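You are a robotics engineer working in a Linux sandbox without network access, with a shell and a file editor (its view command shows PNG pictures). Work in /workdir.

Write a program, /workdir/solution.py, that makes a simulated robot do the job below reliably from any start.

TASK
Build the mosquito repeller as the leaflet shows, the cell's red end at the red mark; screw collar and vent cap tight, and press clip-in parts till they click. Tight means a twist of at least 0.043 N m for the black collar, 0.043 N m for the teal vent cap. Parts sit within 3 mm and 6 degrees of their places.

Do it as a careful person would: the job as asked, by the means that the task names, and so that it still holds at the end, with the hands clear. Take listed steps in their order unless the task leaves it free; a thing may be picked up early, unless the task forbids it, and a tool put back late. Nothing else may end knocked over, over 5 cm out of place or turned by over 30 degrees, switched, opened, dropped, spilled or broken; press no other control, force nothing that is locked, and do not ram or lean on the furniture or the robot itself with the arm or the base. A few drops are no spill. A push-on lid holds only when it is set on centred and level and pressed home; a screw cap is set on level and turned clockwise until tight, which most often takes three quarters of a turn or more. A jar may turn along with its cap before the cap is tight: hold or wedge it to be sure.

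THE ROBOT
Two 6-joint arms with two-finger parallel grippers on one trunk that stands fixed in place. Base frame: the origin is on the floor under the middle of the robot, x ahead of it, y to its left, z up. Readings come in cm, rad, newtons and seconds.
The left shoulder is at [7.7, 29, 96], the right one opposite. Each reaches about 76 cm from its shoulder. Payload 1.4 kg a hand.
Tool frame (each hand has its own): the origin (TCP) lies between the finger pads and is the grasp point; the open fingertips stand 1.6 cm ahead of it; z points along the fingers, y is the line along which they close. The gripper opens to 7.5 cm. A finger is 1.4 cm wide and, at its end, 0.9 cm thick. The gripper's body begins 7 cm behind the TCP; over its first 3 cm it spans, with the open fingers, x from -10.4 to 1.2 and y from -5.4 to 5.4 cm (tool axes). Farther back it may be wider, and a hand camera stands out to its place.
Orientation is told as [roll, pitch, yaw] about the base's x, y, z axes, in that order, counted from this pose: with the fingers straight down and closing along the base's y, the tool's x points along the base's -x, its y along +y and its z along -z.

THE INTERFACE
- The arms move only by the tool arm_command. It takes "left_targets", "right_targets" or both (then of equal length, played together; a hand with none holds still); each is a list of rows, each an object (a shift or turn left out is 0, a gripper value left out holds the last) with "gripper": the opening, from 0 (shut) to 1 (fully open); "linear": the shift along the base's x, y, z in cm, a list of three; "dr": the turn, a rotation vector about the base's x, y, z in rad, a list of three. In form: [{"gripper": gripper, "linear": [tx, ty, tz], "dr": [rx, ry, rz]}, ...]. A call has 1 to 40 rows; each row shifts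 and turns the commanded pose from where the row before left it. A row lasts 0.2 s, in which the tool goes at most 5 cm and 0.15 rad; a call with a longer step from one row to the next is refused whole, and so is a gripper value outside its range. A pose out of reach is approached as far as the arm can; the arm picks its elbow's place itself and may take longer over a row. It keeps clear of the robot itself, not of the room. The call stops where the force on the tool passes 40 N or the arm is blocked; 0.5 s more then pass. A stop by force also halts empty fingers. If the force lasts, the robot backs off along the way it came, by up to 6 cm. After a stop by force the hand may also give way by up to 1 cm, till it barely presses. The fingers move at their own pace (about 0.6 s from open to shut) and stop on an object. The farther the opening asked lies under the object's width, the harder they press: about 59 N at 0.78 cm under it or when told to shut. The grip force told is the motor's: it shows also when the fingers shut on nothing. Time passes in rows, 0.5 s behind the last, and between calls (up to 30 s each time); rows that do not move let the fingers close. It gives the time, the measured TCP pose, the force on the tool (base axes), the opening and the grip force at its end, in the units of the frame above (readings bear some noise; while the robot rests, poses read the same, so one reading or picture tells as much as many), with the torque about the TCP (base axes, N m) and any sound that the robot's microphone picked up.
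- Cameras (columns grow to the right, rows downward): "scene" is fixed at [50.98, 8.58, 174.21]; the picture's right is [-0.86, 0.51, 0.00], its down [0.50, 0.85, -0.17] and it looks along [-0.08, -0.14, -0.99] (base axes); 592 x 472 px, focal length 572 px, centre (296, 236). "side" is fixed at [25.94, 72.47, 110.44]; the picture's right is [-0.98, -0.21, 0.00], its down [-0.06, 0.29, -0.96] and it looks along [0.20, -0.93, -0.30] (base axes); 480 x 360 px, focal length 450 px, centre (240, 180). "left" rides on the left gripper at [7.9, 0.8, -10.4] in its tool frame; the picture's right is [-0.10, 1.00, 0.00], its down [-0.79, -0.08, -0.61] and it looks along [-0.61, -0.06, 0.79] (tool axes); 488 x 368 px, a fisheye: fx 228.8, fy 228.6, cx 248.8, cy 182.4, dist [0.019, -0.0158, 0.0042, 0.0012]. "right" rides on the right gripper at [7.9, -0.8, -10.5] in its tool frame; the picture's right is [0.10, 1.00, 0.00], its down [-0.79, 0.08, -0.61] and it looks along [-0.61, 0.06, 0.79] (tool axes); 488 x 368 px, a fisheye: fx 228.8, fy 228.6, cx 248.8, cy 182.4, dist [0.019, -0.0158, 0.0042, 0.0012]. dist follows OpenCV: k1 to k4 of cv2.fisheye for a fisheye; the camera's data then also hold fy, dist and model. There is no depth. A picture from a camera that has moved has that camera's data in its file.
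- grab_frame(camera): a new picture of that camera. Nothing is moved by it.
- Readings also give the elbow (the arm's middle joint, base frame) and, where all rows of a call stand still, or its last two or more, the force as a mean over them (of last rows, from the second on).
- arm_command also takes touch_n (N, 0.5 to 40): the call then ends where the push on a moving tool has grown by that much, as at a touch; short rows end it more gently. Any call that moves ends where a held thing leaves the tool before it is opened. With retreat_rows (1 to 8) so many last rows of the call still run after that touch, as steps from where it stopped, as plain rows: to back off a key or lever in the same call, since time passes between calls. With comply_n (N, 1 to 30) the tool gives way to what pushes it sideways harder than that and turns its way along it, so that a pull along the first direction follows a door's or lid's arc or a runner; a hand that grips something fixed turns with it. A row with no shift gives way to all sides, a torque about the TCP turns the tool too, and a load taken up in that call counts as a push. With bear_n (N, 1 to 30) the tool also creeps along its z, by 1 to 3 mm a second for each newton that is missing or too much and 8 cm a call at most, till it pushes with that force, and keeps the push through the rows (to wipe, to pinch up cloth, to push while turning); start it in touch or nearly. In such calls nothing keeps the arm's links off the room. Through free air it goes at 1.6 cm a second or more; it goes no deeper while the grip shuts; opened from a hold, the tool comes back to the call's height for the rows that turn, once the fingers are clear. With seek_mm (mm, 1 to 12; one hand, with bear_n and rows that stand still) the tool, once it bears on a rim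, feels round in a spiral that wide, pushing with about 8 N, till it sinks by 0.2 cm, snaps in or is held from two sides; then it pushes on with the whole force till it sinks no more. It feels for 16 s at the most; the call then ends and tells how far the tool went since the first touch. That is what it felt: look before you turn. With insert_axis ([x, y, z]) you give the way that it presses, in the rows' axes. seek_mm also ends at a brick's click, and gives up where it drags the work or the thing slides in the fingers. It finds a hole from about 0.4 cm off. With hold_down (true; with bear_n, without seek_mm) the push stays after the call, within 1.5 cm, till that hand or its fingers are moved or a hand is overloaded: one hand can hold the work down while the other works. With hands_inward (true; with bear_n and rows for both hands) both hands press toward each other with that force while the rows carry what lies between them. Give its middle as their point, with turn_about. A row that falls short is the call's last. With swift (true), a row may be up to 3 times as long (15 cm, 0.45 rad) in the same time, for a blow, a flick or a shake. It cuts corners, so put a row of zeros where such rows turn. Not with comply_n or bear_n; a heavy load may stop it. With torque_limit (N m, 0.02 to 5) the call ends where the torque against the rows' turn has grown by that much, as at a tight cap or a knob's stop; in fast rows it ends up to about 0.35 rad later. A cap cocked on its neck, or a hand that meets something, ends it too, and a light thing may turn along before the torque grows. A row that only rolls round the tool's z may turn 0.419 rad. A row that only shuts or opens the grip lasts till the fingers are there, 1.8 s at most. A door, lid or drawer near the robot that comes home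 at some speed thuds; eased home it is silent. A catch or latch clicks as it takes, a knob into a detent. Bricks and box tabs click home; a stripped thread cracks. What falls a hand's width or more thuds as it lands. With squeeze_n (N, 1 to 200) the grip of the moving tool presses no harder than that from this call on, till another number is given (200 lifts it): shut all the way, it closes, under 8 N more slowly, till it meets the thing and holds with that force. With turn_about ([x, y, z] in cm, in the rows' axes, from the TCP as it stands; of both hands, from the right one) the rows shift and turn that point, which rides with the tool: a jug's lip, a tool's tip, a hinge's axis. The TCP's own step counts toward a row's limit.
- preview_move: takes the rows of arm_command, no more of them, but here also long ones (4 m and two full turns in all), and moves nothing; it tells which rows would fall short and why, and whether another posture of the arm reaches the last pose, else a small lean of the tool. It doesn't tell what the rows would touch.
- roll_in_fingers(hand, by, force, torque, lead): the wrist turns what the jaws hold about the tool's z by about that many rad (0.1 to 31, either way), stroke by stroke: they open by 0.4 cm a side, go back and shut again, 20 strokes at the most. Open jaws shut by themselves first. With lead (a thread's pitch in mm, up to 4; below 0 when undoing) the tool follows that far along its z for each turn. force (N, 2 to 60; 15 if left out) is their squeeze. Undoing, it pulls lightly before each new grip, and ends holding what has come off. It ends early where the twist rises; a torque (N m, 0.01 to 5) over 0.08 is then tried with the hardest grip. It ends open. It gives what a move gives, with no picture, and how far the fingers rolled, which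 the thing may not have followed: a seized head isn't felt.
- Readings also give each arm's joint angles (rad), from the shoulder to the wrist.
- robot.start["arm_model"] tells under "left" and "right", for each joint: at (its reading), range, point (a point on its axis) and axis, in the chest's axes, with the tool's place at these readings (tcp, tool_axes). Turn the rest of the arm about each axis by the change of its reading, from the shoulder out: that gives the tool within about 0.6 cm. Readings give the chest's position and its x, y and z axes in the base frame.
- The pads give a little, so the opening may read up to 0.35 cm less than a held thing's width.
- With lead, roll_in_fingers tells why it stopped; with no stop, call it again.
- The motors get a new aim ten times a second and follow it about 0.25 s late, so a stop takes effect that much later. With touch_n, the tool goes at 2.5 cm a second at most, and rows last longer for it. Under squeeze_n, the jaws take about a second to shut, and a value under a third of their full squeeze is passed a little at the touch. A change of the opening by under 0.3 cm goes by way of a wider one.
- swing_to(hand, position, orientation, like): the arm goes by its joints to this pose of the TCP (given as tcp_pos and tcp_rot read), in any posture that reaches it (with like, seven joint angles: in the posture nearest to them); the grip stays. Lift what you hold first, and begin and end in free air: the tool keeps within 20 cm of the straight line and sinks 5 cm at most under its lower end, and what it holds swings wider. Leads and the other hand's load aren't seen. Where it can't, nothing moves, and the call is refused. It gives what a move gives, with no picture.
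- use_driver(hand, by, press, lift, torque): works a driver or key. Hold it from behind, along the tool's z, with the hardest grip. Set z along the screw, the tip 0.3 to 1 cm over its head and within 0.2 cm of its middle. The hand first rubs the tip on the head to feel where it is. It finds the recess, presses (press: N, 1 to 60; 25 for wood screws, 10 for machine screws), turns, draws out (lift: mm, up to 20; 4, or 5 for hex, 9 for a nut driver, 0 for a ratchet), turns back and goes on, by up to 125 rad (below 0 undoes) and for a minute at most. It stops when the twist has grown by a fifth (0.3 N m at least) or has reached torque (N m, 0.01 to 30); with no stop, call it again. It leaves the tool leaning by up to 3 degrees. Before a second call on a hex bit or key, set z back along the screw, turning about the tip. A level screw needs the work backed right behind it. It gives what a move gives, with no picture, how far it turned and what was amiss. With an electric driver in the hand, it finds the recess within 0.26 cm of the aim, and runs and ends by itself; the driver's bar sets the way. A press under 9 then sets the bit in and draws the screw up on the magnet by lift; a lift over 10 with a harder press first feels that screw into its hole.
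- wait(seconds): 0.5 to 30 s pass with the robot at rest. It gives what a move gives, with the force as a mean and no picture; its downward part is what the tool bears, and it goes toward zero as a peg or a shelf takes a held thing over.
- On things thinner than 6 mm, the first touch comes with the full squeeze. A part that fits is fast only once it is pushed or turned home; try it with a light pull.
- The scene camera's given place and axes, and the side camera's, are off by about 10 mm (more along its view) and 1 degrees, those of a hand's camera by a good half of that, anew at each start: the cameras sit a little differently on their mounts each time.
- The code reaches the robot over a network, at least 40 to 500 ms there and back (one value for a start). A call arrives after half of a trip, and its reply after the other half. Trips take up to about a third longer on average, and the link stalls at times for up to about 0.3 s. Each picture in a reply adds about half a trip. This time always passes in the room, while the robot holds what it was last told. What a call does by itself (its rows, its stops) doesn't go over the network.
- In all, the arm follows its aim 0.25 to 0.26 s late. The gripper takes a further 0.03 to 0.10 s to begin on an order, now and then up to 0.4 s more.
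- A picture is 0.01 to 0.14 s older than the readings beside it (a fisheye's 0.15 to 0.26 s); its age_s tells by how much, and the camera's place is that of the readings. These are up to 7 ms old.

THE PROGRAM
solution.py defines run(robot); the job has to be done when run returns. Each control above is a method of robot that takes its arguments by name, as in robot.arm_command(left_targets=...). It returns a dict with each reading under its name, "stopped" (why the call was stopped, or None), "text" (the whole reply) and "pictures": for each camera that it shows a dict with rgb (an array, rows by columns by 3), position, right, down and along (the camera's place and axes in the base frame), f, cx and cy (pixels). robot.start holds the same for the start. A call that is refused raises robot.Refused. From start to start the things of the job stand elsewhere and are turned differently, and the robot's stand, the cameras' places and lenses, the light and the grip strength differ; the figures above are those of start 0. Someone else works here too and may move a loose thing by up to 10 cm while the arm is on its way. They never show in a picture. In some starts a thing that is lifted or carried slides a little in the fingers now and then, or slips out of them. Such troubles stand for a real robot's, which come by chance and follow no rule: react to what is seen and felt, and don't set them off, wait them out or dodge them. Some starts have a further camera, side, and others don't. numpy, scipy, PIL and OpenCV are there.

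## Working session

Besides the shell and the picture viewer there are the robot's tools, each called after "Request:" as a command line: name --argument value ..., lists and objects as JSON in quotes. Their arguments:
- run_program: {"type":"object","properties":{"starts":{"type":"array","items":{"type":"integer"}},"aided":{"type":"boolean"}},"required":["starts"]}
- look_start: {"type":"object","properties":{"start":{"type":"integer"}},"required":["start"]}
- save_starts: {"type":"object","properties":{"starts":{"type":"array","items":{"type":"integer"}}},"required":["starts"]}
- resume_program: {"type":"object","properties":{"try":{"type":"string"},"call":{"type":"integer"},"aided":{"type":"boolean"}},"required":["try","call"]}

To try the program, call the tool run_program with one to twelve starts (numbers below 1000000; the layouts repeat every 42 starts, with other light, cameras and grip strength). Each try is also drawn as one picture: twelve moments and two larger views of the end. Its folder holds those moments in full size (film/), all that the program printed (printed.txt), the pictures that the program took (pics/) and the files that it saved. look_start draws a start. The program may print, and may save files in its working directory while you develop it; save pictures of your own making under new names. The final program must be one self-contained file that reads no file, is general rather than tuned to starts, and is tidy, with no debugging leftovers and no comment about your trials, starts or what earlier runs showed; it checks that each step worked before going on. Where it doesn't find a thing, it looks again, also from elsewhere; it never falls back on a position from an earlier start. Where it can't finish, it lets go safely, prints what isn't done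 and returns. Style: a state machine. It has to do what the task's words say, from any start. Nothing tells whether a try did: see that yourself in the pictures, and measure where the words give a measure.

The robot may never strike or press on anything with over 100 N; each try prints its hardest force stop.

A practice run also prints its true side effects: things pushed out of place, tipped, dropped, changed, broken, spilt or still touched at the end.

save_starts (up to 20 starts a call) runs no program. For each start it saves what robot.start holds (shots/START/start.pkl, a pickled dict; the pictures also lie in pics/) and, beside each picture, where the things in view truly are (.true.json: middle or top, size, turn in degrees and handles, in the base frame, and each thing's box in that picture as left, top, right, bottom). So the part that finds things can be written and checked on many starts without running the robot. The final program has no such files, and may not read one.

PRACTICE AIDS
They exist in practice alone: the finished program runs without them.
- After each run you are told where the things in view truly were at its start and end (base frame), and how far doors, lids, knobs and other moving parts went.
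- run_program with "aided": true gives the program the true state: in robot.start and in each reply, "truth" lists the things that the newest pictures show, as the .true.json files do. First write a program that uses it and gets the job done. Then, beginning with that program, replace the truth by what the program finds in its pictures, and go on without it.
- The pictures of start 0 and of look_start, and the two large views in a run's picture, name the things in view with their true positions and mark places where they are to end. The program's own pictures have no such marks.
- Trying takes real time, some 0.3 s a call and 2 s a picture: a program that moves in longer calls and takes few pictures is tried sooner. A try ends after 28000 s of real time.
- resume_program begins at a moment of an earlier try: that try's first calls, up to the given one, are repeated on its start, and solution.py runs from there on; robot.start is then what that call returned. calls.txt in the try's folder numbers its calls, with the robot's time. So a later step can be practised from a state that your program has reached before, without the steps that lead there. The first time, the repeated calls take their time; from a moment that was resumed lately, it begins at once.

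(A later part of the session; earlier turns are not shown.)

```bash
cd /workdir; ls; wc -l src/*.py; ls dev | tr '\n' ' '
```

```text
build.py
dev
mont.py
pics
runs
shots
solution.py
src
src_v023
src_v037
src_v039
start0
tru.py
v
   121 src/a_geometry.py
   293 src/b_arm.py
   181 src/c_shapes.py
   257 src/d_vision.py
    62 src/e_room.py
   247 src/f_hand.py
    61 src/g_parts.py
   191 src/h_find.py
   277 src/i_plan.py
   192 src/j_bench.py
   509 src/k_job.py
  2391 total
__pycache__ _e.py ba.py cam.py col.npy col.py col2.py data.py devrun.py e1.py ed.py exp1.py exp2.py exp3.py fing.json fing.py kin.py lg.sh lib.py lint.py loc.py models.py mon.sh par.json rig.py rp.py sheet.py sm.py smoke.py stub.py stub_chain.py stub_collect.py stub_see.py t1.py t10.py t11.py t12.py t13.py t14.py t15.py t16.py t17.py t18.py t19.py t2.py t20.py t21.py t22.py t23.py t24.py t25.py t26.py t27.py t28.py t29.py t3.py t30.py t31.py t32.py t33.py t34.py t35.py t36.py t37.py t38.py t39.py t4.py t40.py t41.py t42.py t43.py t44.py t45.py t46.py t47.py t48.py t49.py t5.py t50.py t51.py t52.py t53.py t54.py t6.py t7.py t8.py t9.py vis.py 
```

```bash
cd /workdir; cat src/a_geometry.py src/b_arm.py src/c_shapes.py
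```

```text
"""Builds the mosquito repeller.

Lengths are in cm and angles in rad; a pose is a 4 x 4 matrix in the base frame.
The hand cameras locate themselves and the parts by fitting edge models, a planner picks
grips (standing parts up or passing them between the hands where needed), and a state
machine takes the parts through the leaflet's steps, checking each before the next.
"""
from copy import copy
from dataclasses import dataclass
from itertools import product

import cv2
import numpy as np
from scipy.spatial.transform import Rotation

cv2.setNumThreads(1)

# ---------------------------------------------------------------- geometry

EX, EY, EZ = np.eye(3)
DOWN = np.diag([-1.0, 1.0, -1.0])
TABLE = 75.0
QUARTER = np.pi / 2
norm = np.linalg.norm


def dot(a, b):
    return a[..., 0] * b[..., 0] + a[..., 1] * b[..., 1] + a[..., 2] * b[..., 2]


def unit(v):
    v = np.asarray(v, float)
    return v / (np.sqrt(np.einsum("...i,...i", v, v))[..., None] + 1e-12)


def cross(a, b):
    return np.stack([a[..., i] * b[..., j] - a[..., j] * b[..., i] for i, j in ((1, 2), (2, 0), (0, 1))], -1)


def rotation(vector):
    return cv2.Rodrigues(np.asarray(vector, float))[0]


def rotation_vector(R):
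    return Rotation.from_matrix(R).as_rotvec()


def about(axis, angle):
    """Rotation matrices about a coordinate axis (0, 1, 2), for any array of angles."""
    angle = np.asarray(angle, float)
    i, j = (axis + 1) % 3, (axis + 2) % 3
    R = np.zeros(angle.shape + (3, 3))
    R[..., axis, axis] = 1
    R[..., i, i] = R[..., j, j] = np.cos(angle)
    R[..., j, i] = np.sin(angle)
    R[..., i, j] = -np.sin(angle)
    return R


def pose(R=np.eye(3), t=(0, 0, 0)):
    R, t = np.asarray(R, float), np.asarray(t, float)
    T = np.zeros(np.broadcast_shapes(R.shape[:-2], t.shape[:-1]) + (4, 4))
    T[..., :3, :3], T[..., :3, 3], T[..., 3, 3] = R, t, 1
    return T


def inverse(T):
    R = np.swapaxes(T[..., :3, :3], -1, -2)
    return pose(R, -(R @ T[..., :3, 3:])[..., 0])


def apply(T, X):
    return np.asarray(X, float) @ T[:3, :3].T + T[:3, 3]


def shifted(T, d):
    T = T.copy()
    T[..., :3, 3] += d
    return T


def nudged(T, d):
    """T shifted by d[:3] and turned about its own origin by d[3:]."""
    return pose(rotation(d[3:]) @ T[:3, :3], T[:3, 3] + d[:3])


def gap(A, B):
    """The nudge that takes B to A."""
    return np.r_[A[:3, 3] - B[:3, 3], rotation_vector(A[:3, :3] @ B[:3, :3].T)]


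def turn_onto(a, b):
    """The shortest rotation that takes direction a to direction b."""
    axis = cross(a, b)
    if norm(axis) < 1e-6:
        axis = cross(a, EX if abs(a[0]) < 0.9 else EY) * 1e-6
    return rotation(unit(axis * 1e6) * np.arctan2(norm(cross(a, b)), a @ b))


def angle_between(a, b):
    return np.arccos(np.clip(dot(a, b), -1, 1))


def wrap(angle, period=2 * np.pi):
    return (angle + period / 2) % period - period / 2


def lever(offset):
    """Turns a nudge about one point into the same motion about a point offset from it."""
    L = np.eye(6)
    L[:3, 3:] = cross(np.eye(3), np.asarray(offset, float)).T
    return L


def spread(*sigmas):
    return np.diag(np.square(sigmas).astype(float))


class Trouble(Exception):
    """A step did not work out; the state machine decides what to try next."""


# ---------------------------------------------------------------- the arms

class Chain:
    """Closed-form kinematics. Joints: azimuth, shoulder, elbow, wrist pitch, wrist lean, roll."""

    REAL = [0, 1, 3, 4, 5, 6]
    ZERO = np.array([0, 0, 1, 1, 1, 0]) * np.pi / 2
    LEAST_ELBOW = -1.05

    def __init__(self, model, chest):
        point = np.array(model["point"])[self.REAL] + chest
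        axis = np.array(model["axis"])[self.REAL]
        mirror = np.sign(axis[0, 2])
        self.sign = np.array([mirror, 1, 1, 1, -mirror, -mirror])
        u = self.joints(model["at"])
        self.low, self.high = np.sort(self.joints(np.array(model["range"]).T), axis=0)
        self.low[2] = max(self.low[2], self.LEAST_ELBOW)
        self.base = point[0] * [1, 1, 0]
        wrist = point[5] + axis[5] * ((point[4] - point[5]) @ axis[5])
        links = np.diff([self.base, point[1], point[2], point[3], wrist], axis=0) @ about(2, u[0])
        pitches = np.r_[0, np.cumsum(u[1:4])]
        self.links = np.array([about(1, -a) @ v * [1, 0, 1] for a, v in zip(pitches, links)])
        self.hand = np.array(model["tool_axes"]) @ (model["tcp"] + chest - wrist) * [1, 0, 1]

    def joints(self, reading):
        return (np.asarray(reading)[..., self.REAL] - self.ZERO) * self.sign

    def frames(self, u):
        yaw = about(2, u[..., 0])
        pitches = np.cumsum(u[..., 1:4], -1)
        turns = [yaw] + [yaw @ about(1, pitches[..., k]) for k in range(3)]
        points = [self.base + 0 * yaw[..., 0]]
        for R, link in zip(turns, self.links):
            points.append(points[-1] + R @ link)
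        R = turns[3] @ about(0, u[..., 4]) @ about(2, u[..., 5]) @ DOWN
        axes = [yaw[..., 2]] + [yaw[..., 1]] * 3 + [turns[3][..., 0], -R[..., 2]]
        return pose(R, points[-1] + R @ self.hand), points + points[-1:], axes

    def forward(self, u):
        return self.frames(np.asarray(u))[0]

    def jacobian(self, u, at=None):
        T, points, axes = self.frames(u)
        axes = np.array(axes)
        at = T[:3, 3] if at is None else at
        return np.vstack([cross(axes, at - np.array(points)).T, axes.T])

    def solve(self, T):
        """Joints for tool poses, and how far they stay inside their limits (negative: no)."""
        R = T[..., :3, :3]
        wrist = T[..., :3, 3] - R @ self.hand - self.base
        yaw = np.arctan2(wrist[..., 1], wrist[..., 0])
        M = about(2, -yaw) @ R @ DOWN
        lean = -np.arcsin(np.clip(M[..., 1, 2], -1, 1))
        pitch = np.arctan2(M[..., 0, 2], M[..., 2, 2])
        roll = np.arctan2(M[..., 1, 0], M[..., 1, 1])
        last = about(1, pitch) @ self.links[3] + self.links[0]
        r = np.hypot(wrist[..., 0], wrist[..., 1]) - last[..., 0]
        z = wrist[..., 2] - last[..., 2]
        d, (a, b) = np.hypot(r, z), norm(self.links[1:3], axis=1)
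        bends = np.arctan2(self.links[1:3, 0], self.links[1:3, 2])
        inner = lambda a, b: np.arccos(np.clip((a * a + d * d - b * b) / (2 * a * d), -1, 1))
        upper = np.arctan2(r, z) - inner(a, b) - bends[0]
        fore = np.arctan2(r, z) + inner(b, a) - bends[1]
        u = np.stack([yaw, upper, fore - upper, pitch - fore, lean, roll], -1)
        return u, np.minimum(u - self.low, self.high - u).min(-1)


class Calibration:
    """Kalman filter on how the true arm differs from its readings.

    State: joint offsets, play, sag under weight, a shift of the base, and a local
    remainder that is forgotten as the arm moves on.
    """

    PLAY = np.array([0.003, 0.001, 0.001, 0.002, 0.003, 0.0045])
    LOCAL = np.array([0.003, 0.003, 0.004, 0.005, 0.004, 0.005])

    def __init__(self, chain):
        self.chain = chain
        self.x = np.r_[np.zeros(6), self.PLAY, np.zeros(12)]
        self.P = spread(*[0.03] * 6, *[0.0012] * 6, *[0.015] * 3, 2.5, 2.5, 0.5, *self.LOCAL)
        self.side = np.zeros(6)

    def follow(self, step):
        self.side = np.clip(self.side + step / (self.PLAY + 0.001), -1, 1)
        keep = np.exp(-np.abs(step[:5]).sum() / 0.8 - abs(step[5]) / 2)
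        scale = np.r_[np.ones(18), [keep] * 6]
        self.x *= scale
        self.P *= np.outer(scale, scale)
        self.P[18:, 18:] += spread(*self.LOCAL) * (1 - keep ** 2) + 0.0002 ** 2 * np.eye(6)

    def terms(self, u, side=None):
        """The matrix that takes the state to joint errors."""
        T, points, axes = self.chain.frames(u)
        sag = np.zeros((6, 3))
        weight = 0.7 * points[4] + 0.3 * T[:3, 3]
        for k in range(3):
            sag[k + 1, k] = cross(weight - points[k + 1], -EZ) @ axes[k + 1] / 30
        side = self.side if side is None else side
        return np.hstack([np.eye(6), -np.diag(side), sag, np.zeros((6, 3)), np.eye(6)])

    def true_pose(self, u, side=None):
        return shifted(self.chain.forward(u + self.terms(u, side) @ self.x), self.x[15:18])

    def sensitivity(self, u, at):
        F = self.chain.jacobian(u, at) @ self.terms(u)
        F[:3, 15:18] = np.eye(3)
        return F

    def joints_for(self, T, side=None):
        """The readings at which the tool truly has pose T."""
        u, _ = self.chain.solve(shifted(T, -self.x[15:18]))
        return u - self.terms(u - self.terms(u, side) @ self.x, side) @ self.x

    def solve(self, T):
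        """Approximate readings and margins to the limits for many true poses."""
        u, _ = self.chain.solve(shifted(T, -self.x[15:18]))
        u = u - self.x[:6]
        return u, np.minimum(u - self.chain.low, self.chain.high - u).min(-1)

    def learn(self, F, prior, change, posterior):
        gain = self.P @ F.T @ np.linalg.inv(prior)
        self.x += gain @ change
        self.P -= gain @ (prior - posterior) @ gain.T


class Stopped(Trouble):
    """The robot has cut a move short."""


class Arm:
    """Moves one arm in joint space, leading each joint by its friction."""

    OPEN = 7.5
    LEVER = np.array([40, 35, 35, 24, 17, 6.0])
    FRICTION = np.array([6.4, 2.7, 14.5, 11.7, 11, 10.8]) / 1000
    FRICTION_PER_REACH = np.array([0, 0.52, 0, 0, 0, 0]) / 1000
    SAG = np.array([0, -3, -3, 0, 0, 0]) / 1000
    PULSES = (0.5, 1, 0.4, 1, 0.4, 1, 0.3, 0)
    STIFFNESS = np.array([80, 80, 80, 10, 10, 10.0])
    SHOULDER = np.eye(6)[1]

    def __init__(self, robot, name, sounds):
        self.robot, self.name, self.sounds = robot, name, sounds
        self.chain = Chain(robot.start["arm_model"][name], np.array(robot.start["chest position"]))
        self.cal = Calibration(self.chain)
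        self.trim, self.u = np.zeros((2, 6)), None
        self.read(robot.start)
        self.aim = self.u.copy()
        self.commanded = self.chain.forward(self.aim)

    def read(self, reply):
        self.reading = list(reply[self.name + "_joint angles"])
        u = self.chain.joints(self.reading)
        told = pose(Rotation.from_euler("xyz", reply[self.name + "_tcp_rot"]).as_matrix() @ DOWN, reply[self.name + "_tcp_pos"])
        weights = np.repeat([0.08, 1.3], 3)
        J = weights[:, None] * self.chain.jacobian(u)
        u += np.linalg.solve(J.T @ J + np.eye(6), J.T @ (weights * gap(told, self.chain.forward(u))))
        if self.u is not None:
            self.cal.follow(u - self.u)
        self.u, self.width = u, reply[self.name + "_gripper_width"]
        self.twist = reply[self.name + "_ft_torque"][2]
        for line in reply["text"].splitlines():
            if line.startswith("heard:"):
                self.sounds += line[6:].replace(",", " ").split()

    @property
    def tool(self):
        return self.cal.true_pose(self.u)

    def send(self, aims, opening=None, **options):
        """Runs one row for each joint aim, adding rows wherever a step would be too long."""
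        rows, last = [], self.commanded
        for aim in aims:
            aim = np.clip(aim, self.chain.low - [0, 0, 0.2, 0, 0, 0] + 0.005, self.chain.high - 0.005)
            d = gap(self.chain.forward(aim), last)
            n = int(max(norm(d[:3]) / 4.9, norm(d[3:]) / 0.147)) + 1
            rows += [d / n] * n
            last, self.aim = nudged(last, d), aim
        while rows:
            batch, rows = rows[:40], rows[40:]
            targets = [{"linear": d[:3].tolist(), "dr": d[3:].tolist()} for d in batch]
            if opening is not None:
                targets[0]["gripper"] = float(np.clip(opening / self.OPEN, 0, 1))
            reply = self.robot.arm_command(**{self.name + "_targets": targets}, **options)
            self.read(reply)
            if reply["stopped"] or "out of reach" in reply["text"]:
                self.resync()
                raise Stopped(f"the {self.name} arm did not get through: {reply['stopped'] or 'out of reach'}")
        self.commanded = last

    def resync(self):
        """A stop shifts the commanded pose; this sets it to where the arm stands."""
        self.aim = self.u.copy()
        self.commanded = T = self.chain.forward(self.aim)
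        try:
            self.read(self.robot.swing_to(hand=self.name, position=T[:3, 3].tolist(), like=self.reading,
                                          orientation=Rotation.from_matrix(T[:3, :3] @ DOWN).as_euler("xyz").tolist()))
        except self.robot.Refused:
            pass

    def led(self, u, heading):
        """The aim at which the joints slide to u (heading 1 or -1) or rest there (0)."""
        points = self.chain.frames(u)[1]
        friction = self.FRICTION + self.FRICTION_PER_REACH * norm((points[4] - points[1])[:2])
        return u + self.SAG + self.trim.mean(0) + heading * (friction + (self.trim[1] - self.trim[0]) / 2)

    def heading(self, step):
        return np.sign(step) * (np.abs(step) * self.LEVER > 0.012)

    def adapt(self, goal, heading):
        """A joint that fell short or went too far gets more or less lead the next time."""
        change = 0.2 * np.clip(goal - self.u, -0.006, 0.006)
        self.trim = np.clip(self.trim + change * np.array([heading < 0, heading > 0]), -0.004, 0.004)

    def follow(self, path, opening=None, free=True, ease=True, **options):
        """Passes through joint waypoints, one to a row; at the last it eases off or keeps up its pull."""
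        headings = self.heading(np.diff([self.u, *path], axis=0))
        aims = [self.led(u, heading) for u, heading in zip(path, headings)]
        moved = np.abs(path[-1] - self.u) > 0.01
        self.send([*aims, aims[-1], *[aims[-1], self.led(path[-1], 0.3 * headings[-1])] * ease], opening, **options)
        self.adapt(path[-1], headings[-1] * moved * free)

    def nudge(self, step, free=True):
        """A small true step. Short pulses beyond the friction move a joint more evenly than a steady pull."""
        side = np.clip(self.cal.side + step / (self.cal.PLAY + 0.001), -1, 1)
        step = step + 0.7 * (side - self.cal.side) * self.cal.x[6:12]
        heading = self.heading(step)
        goal = self.u + step * np.abs(heading)
        self.send([self.led(goal, share * heading) + 0.002 * share * heading for share in self.PULSES])
        self.adapt(goal, heading * free)

    def slopes(self, point):
        """How a point of the tool moves, and the tool turns, with each joint."""
        return self.chain.jacobian(self.u, apply(self.chain.forward(self.u), point))

    def settle(self, T, point, within, tilt, above=(-0.08, 0.08), free=True):
        """Servoes a point of the tool to a range of heights above its place in pose T, from where a dip leads there.

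        The shoulder and the wrist do this alone unless the tool would end up askew. Returns how far the point went.
        """
        start, fine, wanted = apply(self.tool, point), [1, 3, 4, 5], [0, 1, 2, 5]
        for _ in range(5):
            J = self.slopes(point)
            miss = np.r_[apply(T, point) - apply(self.tool, point), gap(T, self.tool)[3:]]
            step, rise = np.zeros(6), self.SHOULDER / J[2, 1]
            step[fine] = np.linalg.solve(J[np.ix_(wanted, fine)], miss[wanted])
            height, aside = -step[1] * J[2, 1], norm(J[:2, 3:] @ step[3:])
            if free and norm((miss - J @ step)[3:]) > tilt:
                step = np.linalg.solve(J, miss) + above[1] * rise if height > above[1] - 0.2 else (above[1] - height) * rise
            elif not above[0] < height < above[1]:
                step += np.mean(above) * rise
            elif aside > within or abs(step[5]) > 0.7 * tilt:
                step[1] = 0
            else:
                break
            self.nudge(step, free and height > above[0] - 0.1)
        return norm((apply(self.tool, point) - start)[:2])

    def dip(self, depth, point):
        """Sinks by the shoulder alone: on a slant, but along a line that friction can't bend."""
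        step = -depth / self.slopes(point)[2, 1] * self.SHOULDER
        self.send([self.led(self.u + share * step, self.heading(step)) for share in (0.2, 0.4, 0.6, 0.8, 1, 1)])

    def push(self, force, point):
        """Bears down with a point of the tool (N)."""
        J = self.slopes(point)
        aim = self.led(self.u, self.heading(np.linalg.solve(J, -np.eye(6)[2])) * [0, 1, 1, 0, 0, 0])
        aim -= J[2] * force / 100 / self.STIFFNESS
        self.send([self.aim + share * (aim - self.aim) for share in (0.25, 0.5, 0.75, 1, 1, 1)])

    def rub(self, point):
        """Slides a point of the tool to and fro under a light load, with a pull that adapts to the friction. True if it sinks in."""
        start, pull, joints = apply(self.tool, point), 0.6, [1, 3, 4]
        for k in range(8):
            here, J, step = apply(self.tool, point), self.slopes(point)[:3], np.zeros(6)
            way = (start - here + (0.15 + 0.02 * k) * about(2, 2.6 * k)[:, 0]) * [1, 1, 0]
            step[joints] = np.linalg.solve(J[:, joints], way - 0.1 * EZ)
            aim = self.led(self.u + step, self.heading(step)) + (pull * unit(way) - 1.5 * EZ) @ J / 100 / self.STIFFNESS
            self.send([self.aim + share * (aim - self.aim) for share in (0.5, 0.8, 1, 1)])
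            there = apply(self.tool, point)
            if there[2] < start[2] - 0.2:
                return True
            pull = np.clip(pull + 1.5 * (norm(way) - (there - here) @ unit(way)), 0, 2.5)
        return False

    def relax(self):
        self.send([self.led(self.u, 0)] * 2)

    def grip(self, opening, **options):
        self.send([self.aim], opening, **options)


# ---------------------------------------------------------------- shapes

CREASE, ROUNDED, SIDE, MARK, DARK, LIGHT, COLD, OUTLINE = range(8)
WOOD, SLATE, WHITE, BLACK, TEAL, GREEN, LIME, RED, AMBER, BROWN, BEIGE = range(11)
UNKNOWN = -1


class Shape:
    """A model made of boxes and drums: edges to fit, solids that hide, and coloured skin."""

    def __init__(self, colour, step):
        self.colour, self.step = colour, step
        self.edges, self.skin = np.zeros((0, 17)), np.zeros((0, 8))
        self.solids, self.hulls = [], []

    def spaced(self, length, step):
        n = max(2, round(length / step))
        return (np.arange(n) + 0.5) / n

    def circle(self, radius, step):
        n = max(12, 4 * round(1.57 * radius / step))
        return about(2, (np.arange(n) + 0.5) * 2 * np.pi / n)[..., 0]

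    def edge(self, points, along, face_a, face_b, outward, kind, bulge=0.0):
        columns = [np.broadcast_to(v, points.shape) for v in (points, along, face_a, face_b, outward)]
        self.edges = np.vstack([self.edges, np.hstack(columns + [[[kind, bulge]] * len(points)])])

    def line(self, a, b, *rest):
        self.edge(a + np.outer(self.spaced(norm(b - a), self.step), b - a), unit(b - a), *rest)

    def cover(self, points, normals, area, colour):
        colour = self.colour if colour is None else colour
        rest = [[area / len(points), colour]] * len(points)
        self.skin = np.vstack([self.skin, np.hstack([points, np.broadcast_to(normals, points.shape), rest])])

    def solid(self, normals, offsets, hull):
        self.solids.append((normals, offsets))
        self.hulls.append(hull)
        self.corners = np.vstack(self.hulls)
        self.middle = (self.corners.min(0) + self.corners.max(0)) / 2
        self.radius = norm(self.corners - self.middle, axis=1).max()
        outside = self.skin[:, :3] + 0.02 * self.skin[:, 3:6]
        self.skin = self.skin[~np.any([(outside @ N.T < b).all(1) for N, b in self.solids], 0)]
        return self

    def box(self, low, high, rounding=0.0, colour=None):
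        low, high, axes = np.array(low, float), np.array(high, float), np.eye(3)
        centre, half = (low + high) / 2, (high - low) / 2
        inner = axes * (half - rounding)
        for k in range(3):
            i, j = (k + 1) % 3, (k + 2) % 3
            for a in (-1, 1):
                for b in (-1, 1):
                    middle = centre + a * inner[i] + b * inner[j]
                    self.line(middle - inner[k], middle + inner[k], a * axes[i], b * axes[j],
                              unit(a * axes[i] + b * axes[j]), ROUNDED if rounding else CREASE, rounding)
                s, t = np.meshgrid(*(2 * self.spaced(half[m], self.step) - 1 for m in (i, j)))
                points = centre + a * half[k] * axes[k] + np.outer(s, inner[i]) + np.outer(t, inner[j])
                self.cover(points, a * axes[k], 4 * half[i] * half[j], colour)
        signs = np.array(np.meshgrid(*[(-1, 1)] * 3)).reshape(3, -1).T
        return self.solid(np.vstack([axes, -axes]), np.r_[high, -low] - 0.35 * rounding, centre + signs * half)

    def drum(self, radius, bottom, top, rounding=0.0, ends=(True, True), colour=None):
        rim = self.circle(radius, self.step)
        for z, up, shown in zip((bottom, top), (-1, 1), ends):
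            self.line((bottom + rounding) * EZ, (top - rounding * ends[1]) * EZ, EZ, EZ, up * EZ, SIDE, radius)
            if shown:
                self.edge((z - up * rounding) * EZ + (radius - rounding) * rim, cross(EZ, rim), rim, up * EZ,
                          unit(rim + up * EZ), ROUNDED if rounding else CREASE, rounding)
                rings = radius * self.spaced(radius, 2 * self.step)
                disc = np.vstack([r * self.circle(r, 2 * self.step) for r in rings])
                self.cover(z * EZ + disc, up * EZ, np.pi * radius ** 2, colour)
        rim, levels = self.circle(radius, 2 * self.step), self.spaced(top - bottom, 2 * self.step)
        for level in levels:
            self.cover(radius * rim + (bottom + level * (top - bottom)) * EZ, rim,
                       2 * np.pi * radius * (top - bottom) / len(levels), colour)
        rim = self.circle(1, 0.4)
        return self.solid(np.vstack([rim, EZ, -EZ]), np.r_[[0.98 * radius] * len(rim), top, -bottom] - 0.35 * rounding,
                          np.vstack([radius * rim + z * EZ for z in (bottom, top)]))

    def hole(self, radius, z, x=0.0, y=0.0, up=1, kind=DARK):
        centre, rim = np.array([x, y, z]), self.circle(radius, min(self.step, 0.2))
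        if kind is not None:
            self.edge(centre + radius * rim, cross(EZ, rim), up * EZ, up * EZ, rim, kind)
        self.skin[norm(self.skin[:, :3] - centre, axis=1) < radius + 0.05, 7] = UNKNOWN
        return self

    def patch(self, centre, u, v, kind=None, colour=UNKNOWN):
        """A rectangle with half sides u and v on the face whose normal is u x v."""
        centre, u, v = (np.array(a, float) for a in (centre, u, v))
        normal, offset = unit(cross(u, v)), self.skin[:, :3] - centre
        self.skin = self.skin[(np.abs(offset @ normal) > 0.02) | (np.abs(offset @ u) > u @ u + 0.05)
                              | (np.abs(offset @ v) > v @ v + 0.05)]
        s, t = np.meshgrid(*(1.5 * self.spaced(norm(a), self.step) - 0.75 for a in (u, v)))
        self.cover(centre + np.outer(s, u) + np.outer(t, v), normal, 4 * norm(u) * norm(v), colour)
        for a, b in ((u, v), (v, u), (-u, v), (-v, u)) if kind is not None else ():
            self.line(centre + a - b, centre + a + b, normal, normal, unit(a), kind)
        return self

    def outline(self, eye, stride=1):
        """Edge points as seen from one or many eyes: place, direction, outward side, kind, rim, shown."""
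        edges, eye = self.edges[::stride], eye[..., None, :]
        points, along, face_a, face_b, outward = (edges[:, k:k + 3] for k in range(0, 15, 3))
        kind, bulge = edges[:, 15].astype(int), edges[:, 16:]
        distance = np.sqrt(dot(eye - points, eye - points))[..., None]
        ray = (eye - points) / distance
        a, b = dot(face_a, ray), dot(face_b, ray)
        side = unit(cross(along, ray))
        side *= np.where(kind == SIDE, outward[:, 2], np.sign(dot(side, outward)))[..., None]
        sine = np.minimum(bulge / distance, 0.9)
        rim = (a * b < 0) | (kind == SIDE)
        shown = np.choose(kind, [np.maximum(a, b) > 0.04, rim, rim, a > 0.2, a > 0.2, np.minimum(a, b) > 0.2,
                                 rim | (a == b) & (a > 0.2)])
        points = points + bulge * (side * np.sqrt(1 - sine ** 2) + ray * sine)
        return points, along, side, kind, rim, shown & (np.abs(dot(along, ray)) < 0.97)

    def hides(self, points, eye):
        hidden = np.zeros(len(points), bool)
        for normals, offsets in self.solids:
            rate = (eye - points) @ normals.T + 1e-9
            t = (offsets - 0.03 - points @ normals.T) / rate
            hidden |= np.where(rate < 0, t, 0).max(1) < np.where(rate > 0, t, 1).min(1)
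        return hidden


FOOT_TOP, SOCKET_X, BAY_X, LAMP_X, SHELL_TOP = 2.42, -3.56, 2.25, 5.855, 6.83
PAD_HALF, PAD_TOP = np.array([11.2, 14.5]), 1.4


def pad_shape():
    """The pad is colder in colour than the wood around it, and lighter on top than at its sides."""
    shape = Shape(SLATE, 0.6).box((*-PAD_HALF, 0), (*PAD_HALF, PAD_TOP))
    rim = shape.edges[shape.edges[:, 5] == 0]
    rim[:, 14], rim[:, 15] = 0, COLD
    top = rim[rim[:, 2] > 1]
    top[:, 15] = LIGHT
    shape.edges = np.vstack([rim, top])
    return shape


def plug_shape(colour, head, stem, neck, top, rounding=0.0):
    return Shape(colour, 0.15).drum(head, neck, top, rounding).drum(stem, 0, neck, rounding, ends=(True, False))


def with_pins(shape, length, places):
    for x, y in places:
        shape.box((x - 0.14, y - 0.14, 0), (x + 0.14, y + 0.14, length), 0.1)
    return shape


SHAPES = {
    "trunk": Shape(BLACK, 20).box((-12, -44, 81), (17, 44, 86.5)),
    "leaflet": Shape(WHITE, 1.5).box((0, -21.5, -0.1), (33, 21.5, 0)),
    "pad": pad_shape(),
    "foot": Shape(WHITE, 0.4).box((-7.6, -5, 0), (7.6, 5, FOOT_TOP), 0.4)
    .box((SOCKET_X - 2.44, -2.13, FOOT_TOP - 0.2), (SOCKET_X + 2.44, 2.13, 3.2), colour=UNKNOWN)
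    .patch((SOCKET_X, 0, 3.2), (1.86, 0, 0), (0, 1.57, 0), MARK)
    .patch((BAY_X, 0, FOOT_TOP), (0.96, 0, 0), (0, 3.31, 0), DARK)
    .hole(0.19, FOOT_TOP, BAY_X, 3.91).hole(0.19, FOOT_TOP, BAY_X, -3.91)
    .hole(0.385, FOOT_TOP, LAMP_X, 2).hole(0.59, FOOT_TOP, LAMP_X, -2),
    "cell": Shape(GREEN, 0.25).drum(0.9, 0, 5.2, ends=(True, False))
    .drum(0.9, 5.2, 6.4, ends=(False, True), colour=RED).hole(0.8, 0, up=-1, kind=None),
    "cover": with_pins(Shape(TEAL, 0.3).box((-1.35, -4.4, 0.55), (1.35, 4.4, 1.9), 0.2)
                       .patch((0, 0, 0.55), (0, 4.15, 0), (1.08, 0, 0), DARK, TEAL), 0.55, [(0, -3.91), (0, 3.91)]),
    "lens": plug_shape(LIME, 0.62, 0.35, 0.62, 1.6, 0.1),
    "button": plug_shape(AMBER, 0.87, 0.56, 0.62, 1.6, 0.12),
    "refill": Shape(AMBER, 0.25).box((-1.8, -1.5, 0), (1.8, 1.5, 4.26), 0.46).drum(0.9, 4.2, 5.4).hole(0.567, 5.4)
    .patch((0, -1.5, 2.75), (1.2, 0, 0), (0, 0, 0.95), colour=WHITE).patch((0, 1.5, 2.75), (-1.2, 0, 0), (0, 0, 0.95), colour=WHITE),
    "holder": plug_shape(WHITE, 0.83, 0.54, 0.6, 1.4).hole(0.335, 1.4).hole(0.335, 0, up=-1),
    "collar": Shape(BLACK, 0.2).drum(1.29, 0, 2.2).hole(0.48, 2.2, kind=MARK).hole(1.0, 0, up=-1, kind=MARK),
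    "wick": Shape(BEIGE, 0.3).drum(0.35, 0, 8.5),
    "shell": Shape(WHITE, 0.3).box((-2.8, -2.5, 0), (2.8, 2.5, SHELL_TOP), 0.12).drum(1.98, 6.8, 7.4)
    .patch((0, -2.5, 2.7), (0.45, 0, 0), (0, 0, 1.2), colour=AMBER).patch((0, 2.5, 2.7), (-0.45, 0, 0), (0, 0, 1.2), colour=AMBER)
    .hole(1.69, 7.4, kind=MARK).patch((0, 0, 0), (0, 2.2, 0), (2.5, 0, 0), DARK),
    "ring": with_pins(Shape(BROWN, 0.2).drum(1.42, 0.42, 2.2).hole(0.53, 2.2).hole(0.53, 0.42, up=-1)
                      .patch((1.05, 0, 2.2), (0.3, 0, 0), (0, 0.2, 0), COLD)
                      .patch((-1.05, 0, 2.2), (0.3, 0, 0), (0, 0.2, 0), COLD), 0.42, [(-1, 0), (1, 0)]),
    "cap": Shape(TEAL, 0.25).drum(2.44, 0, 2.4).hole(0.64, 2.4, kind=MARK).hole(2.05, 0, up=-1),
}
```

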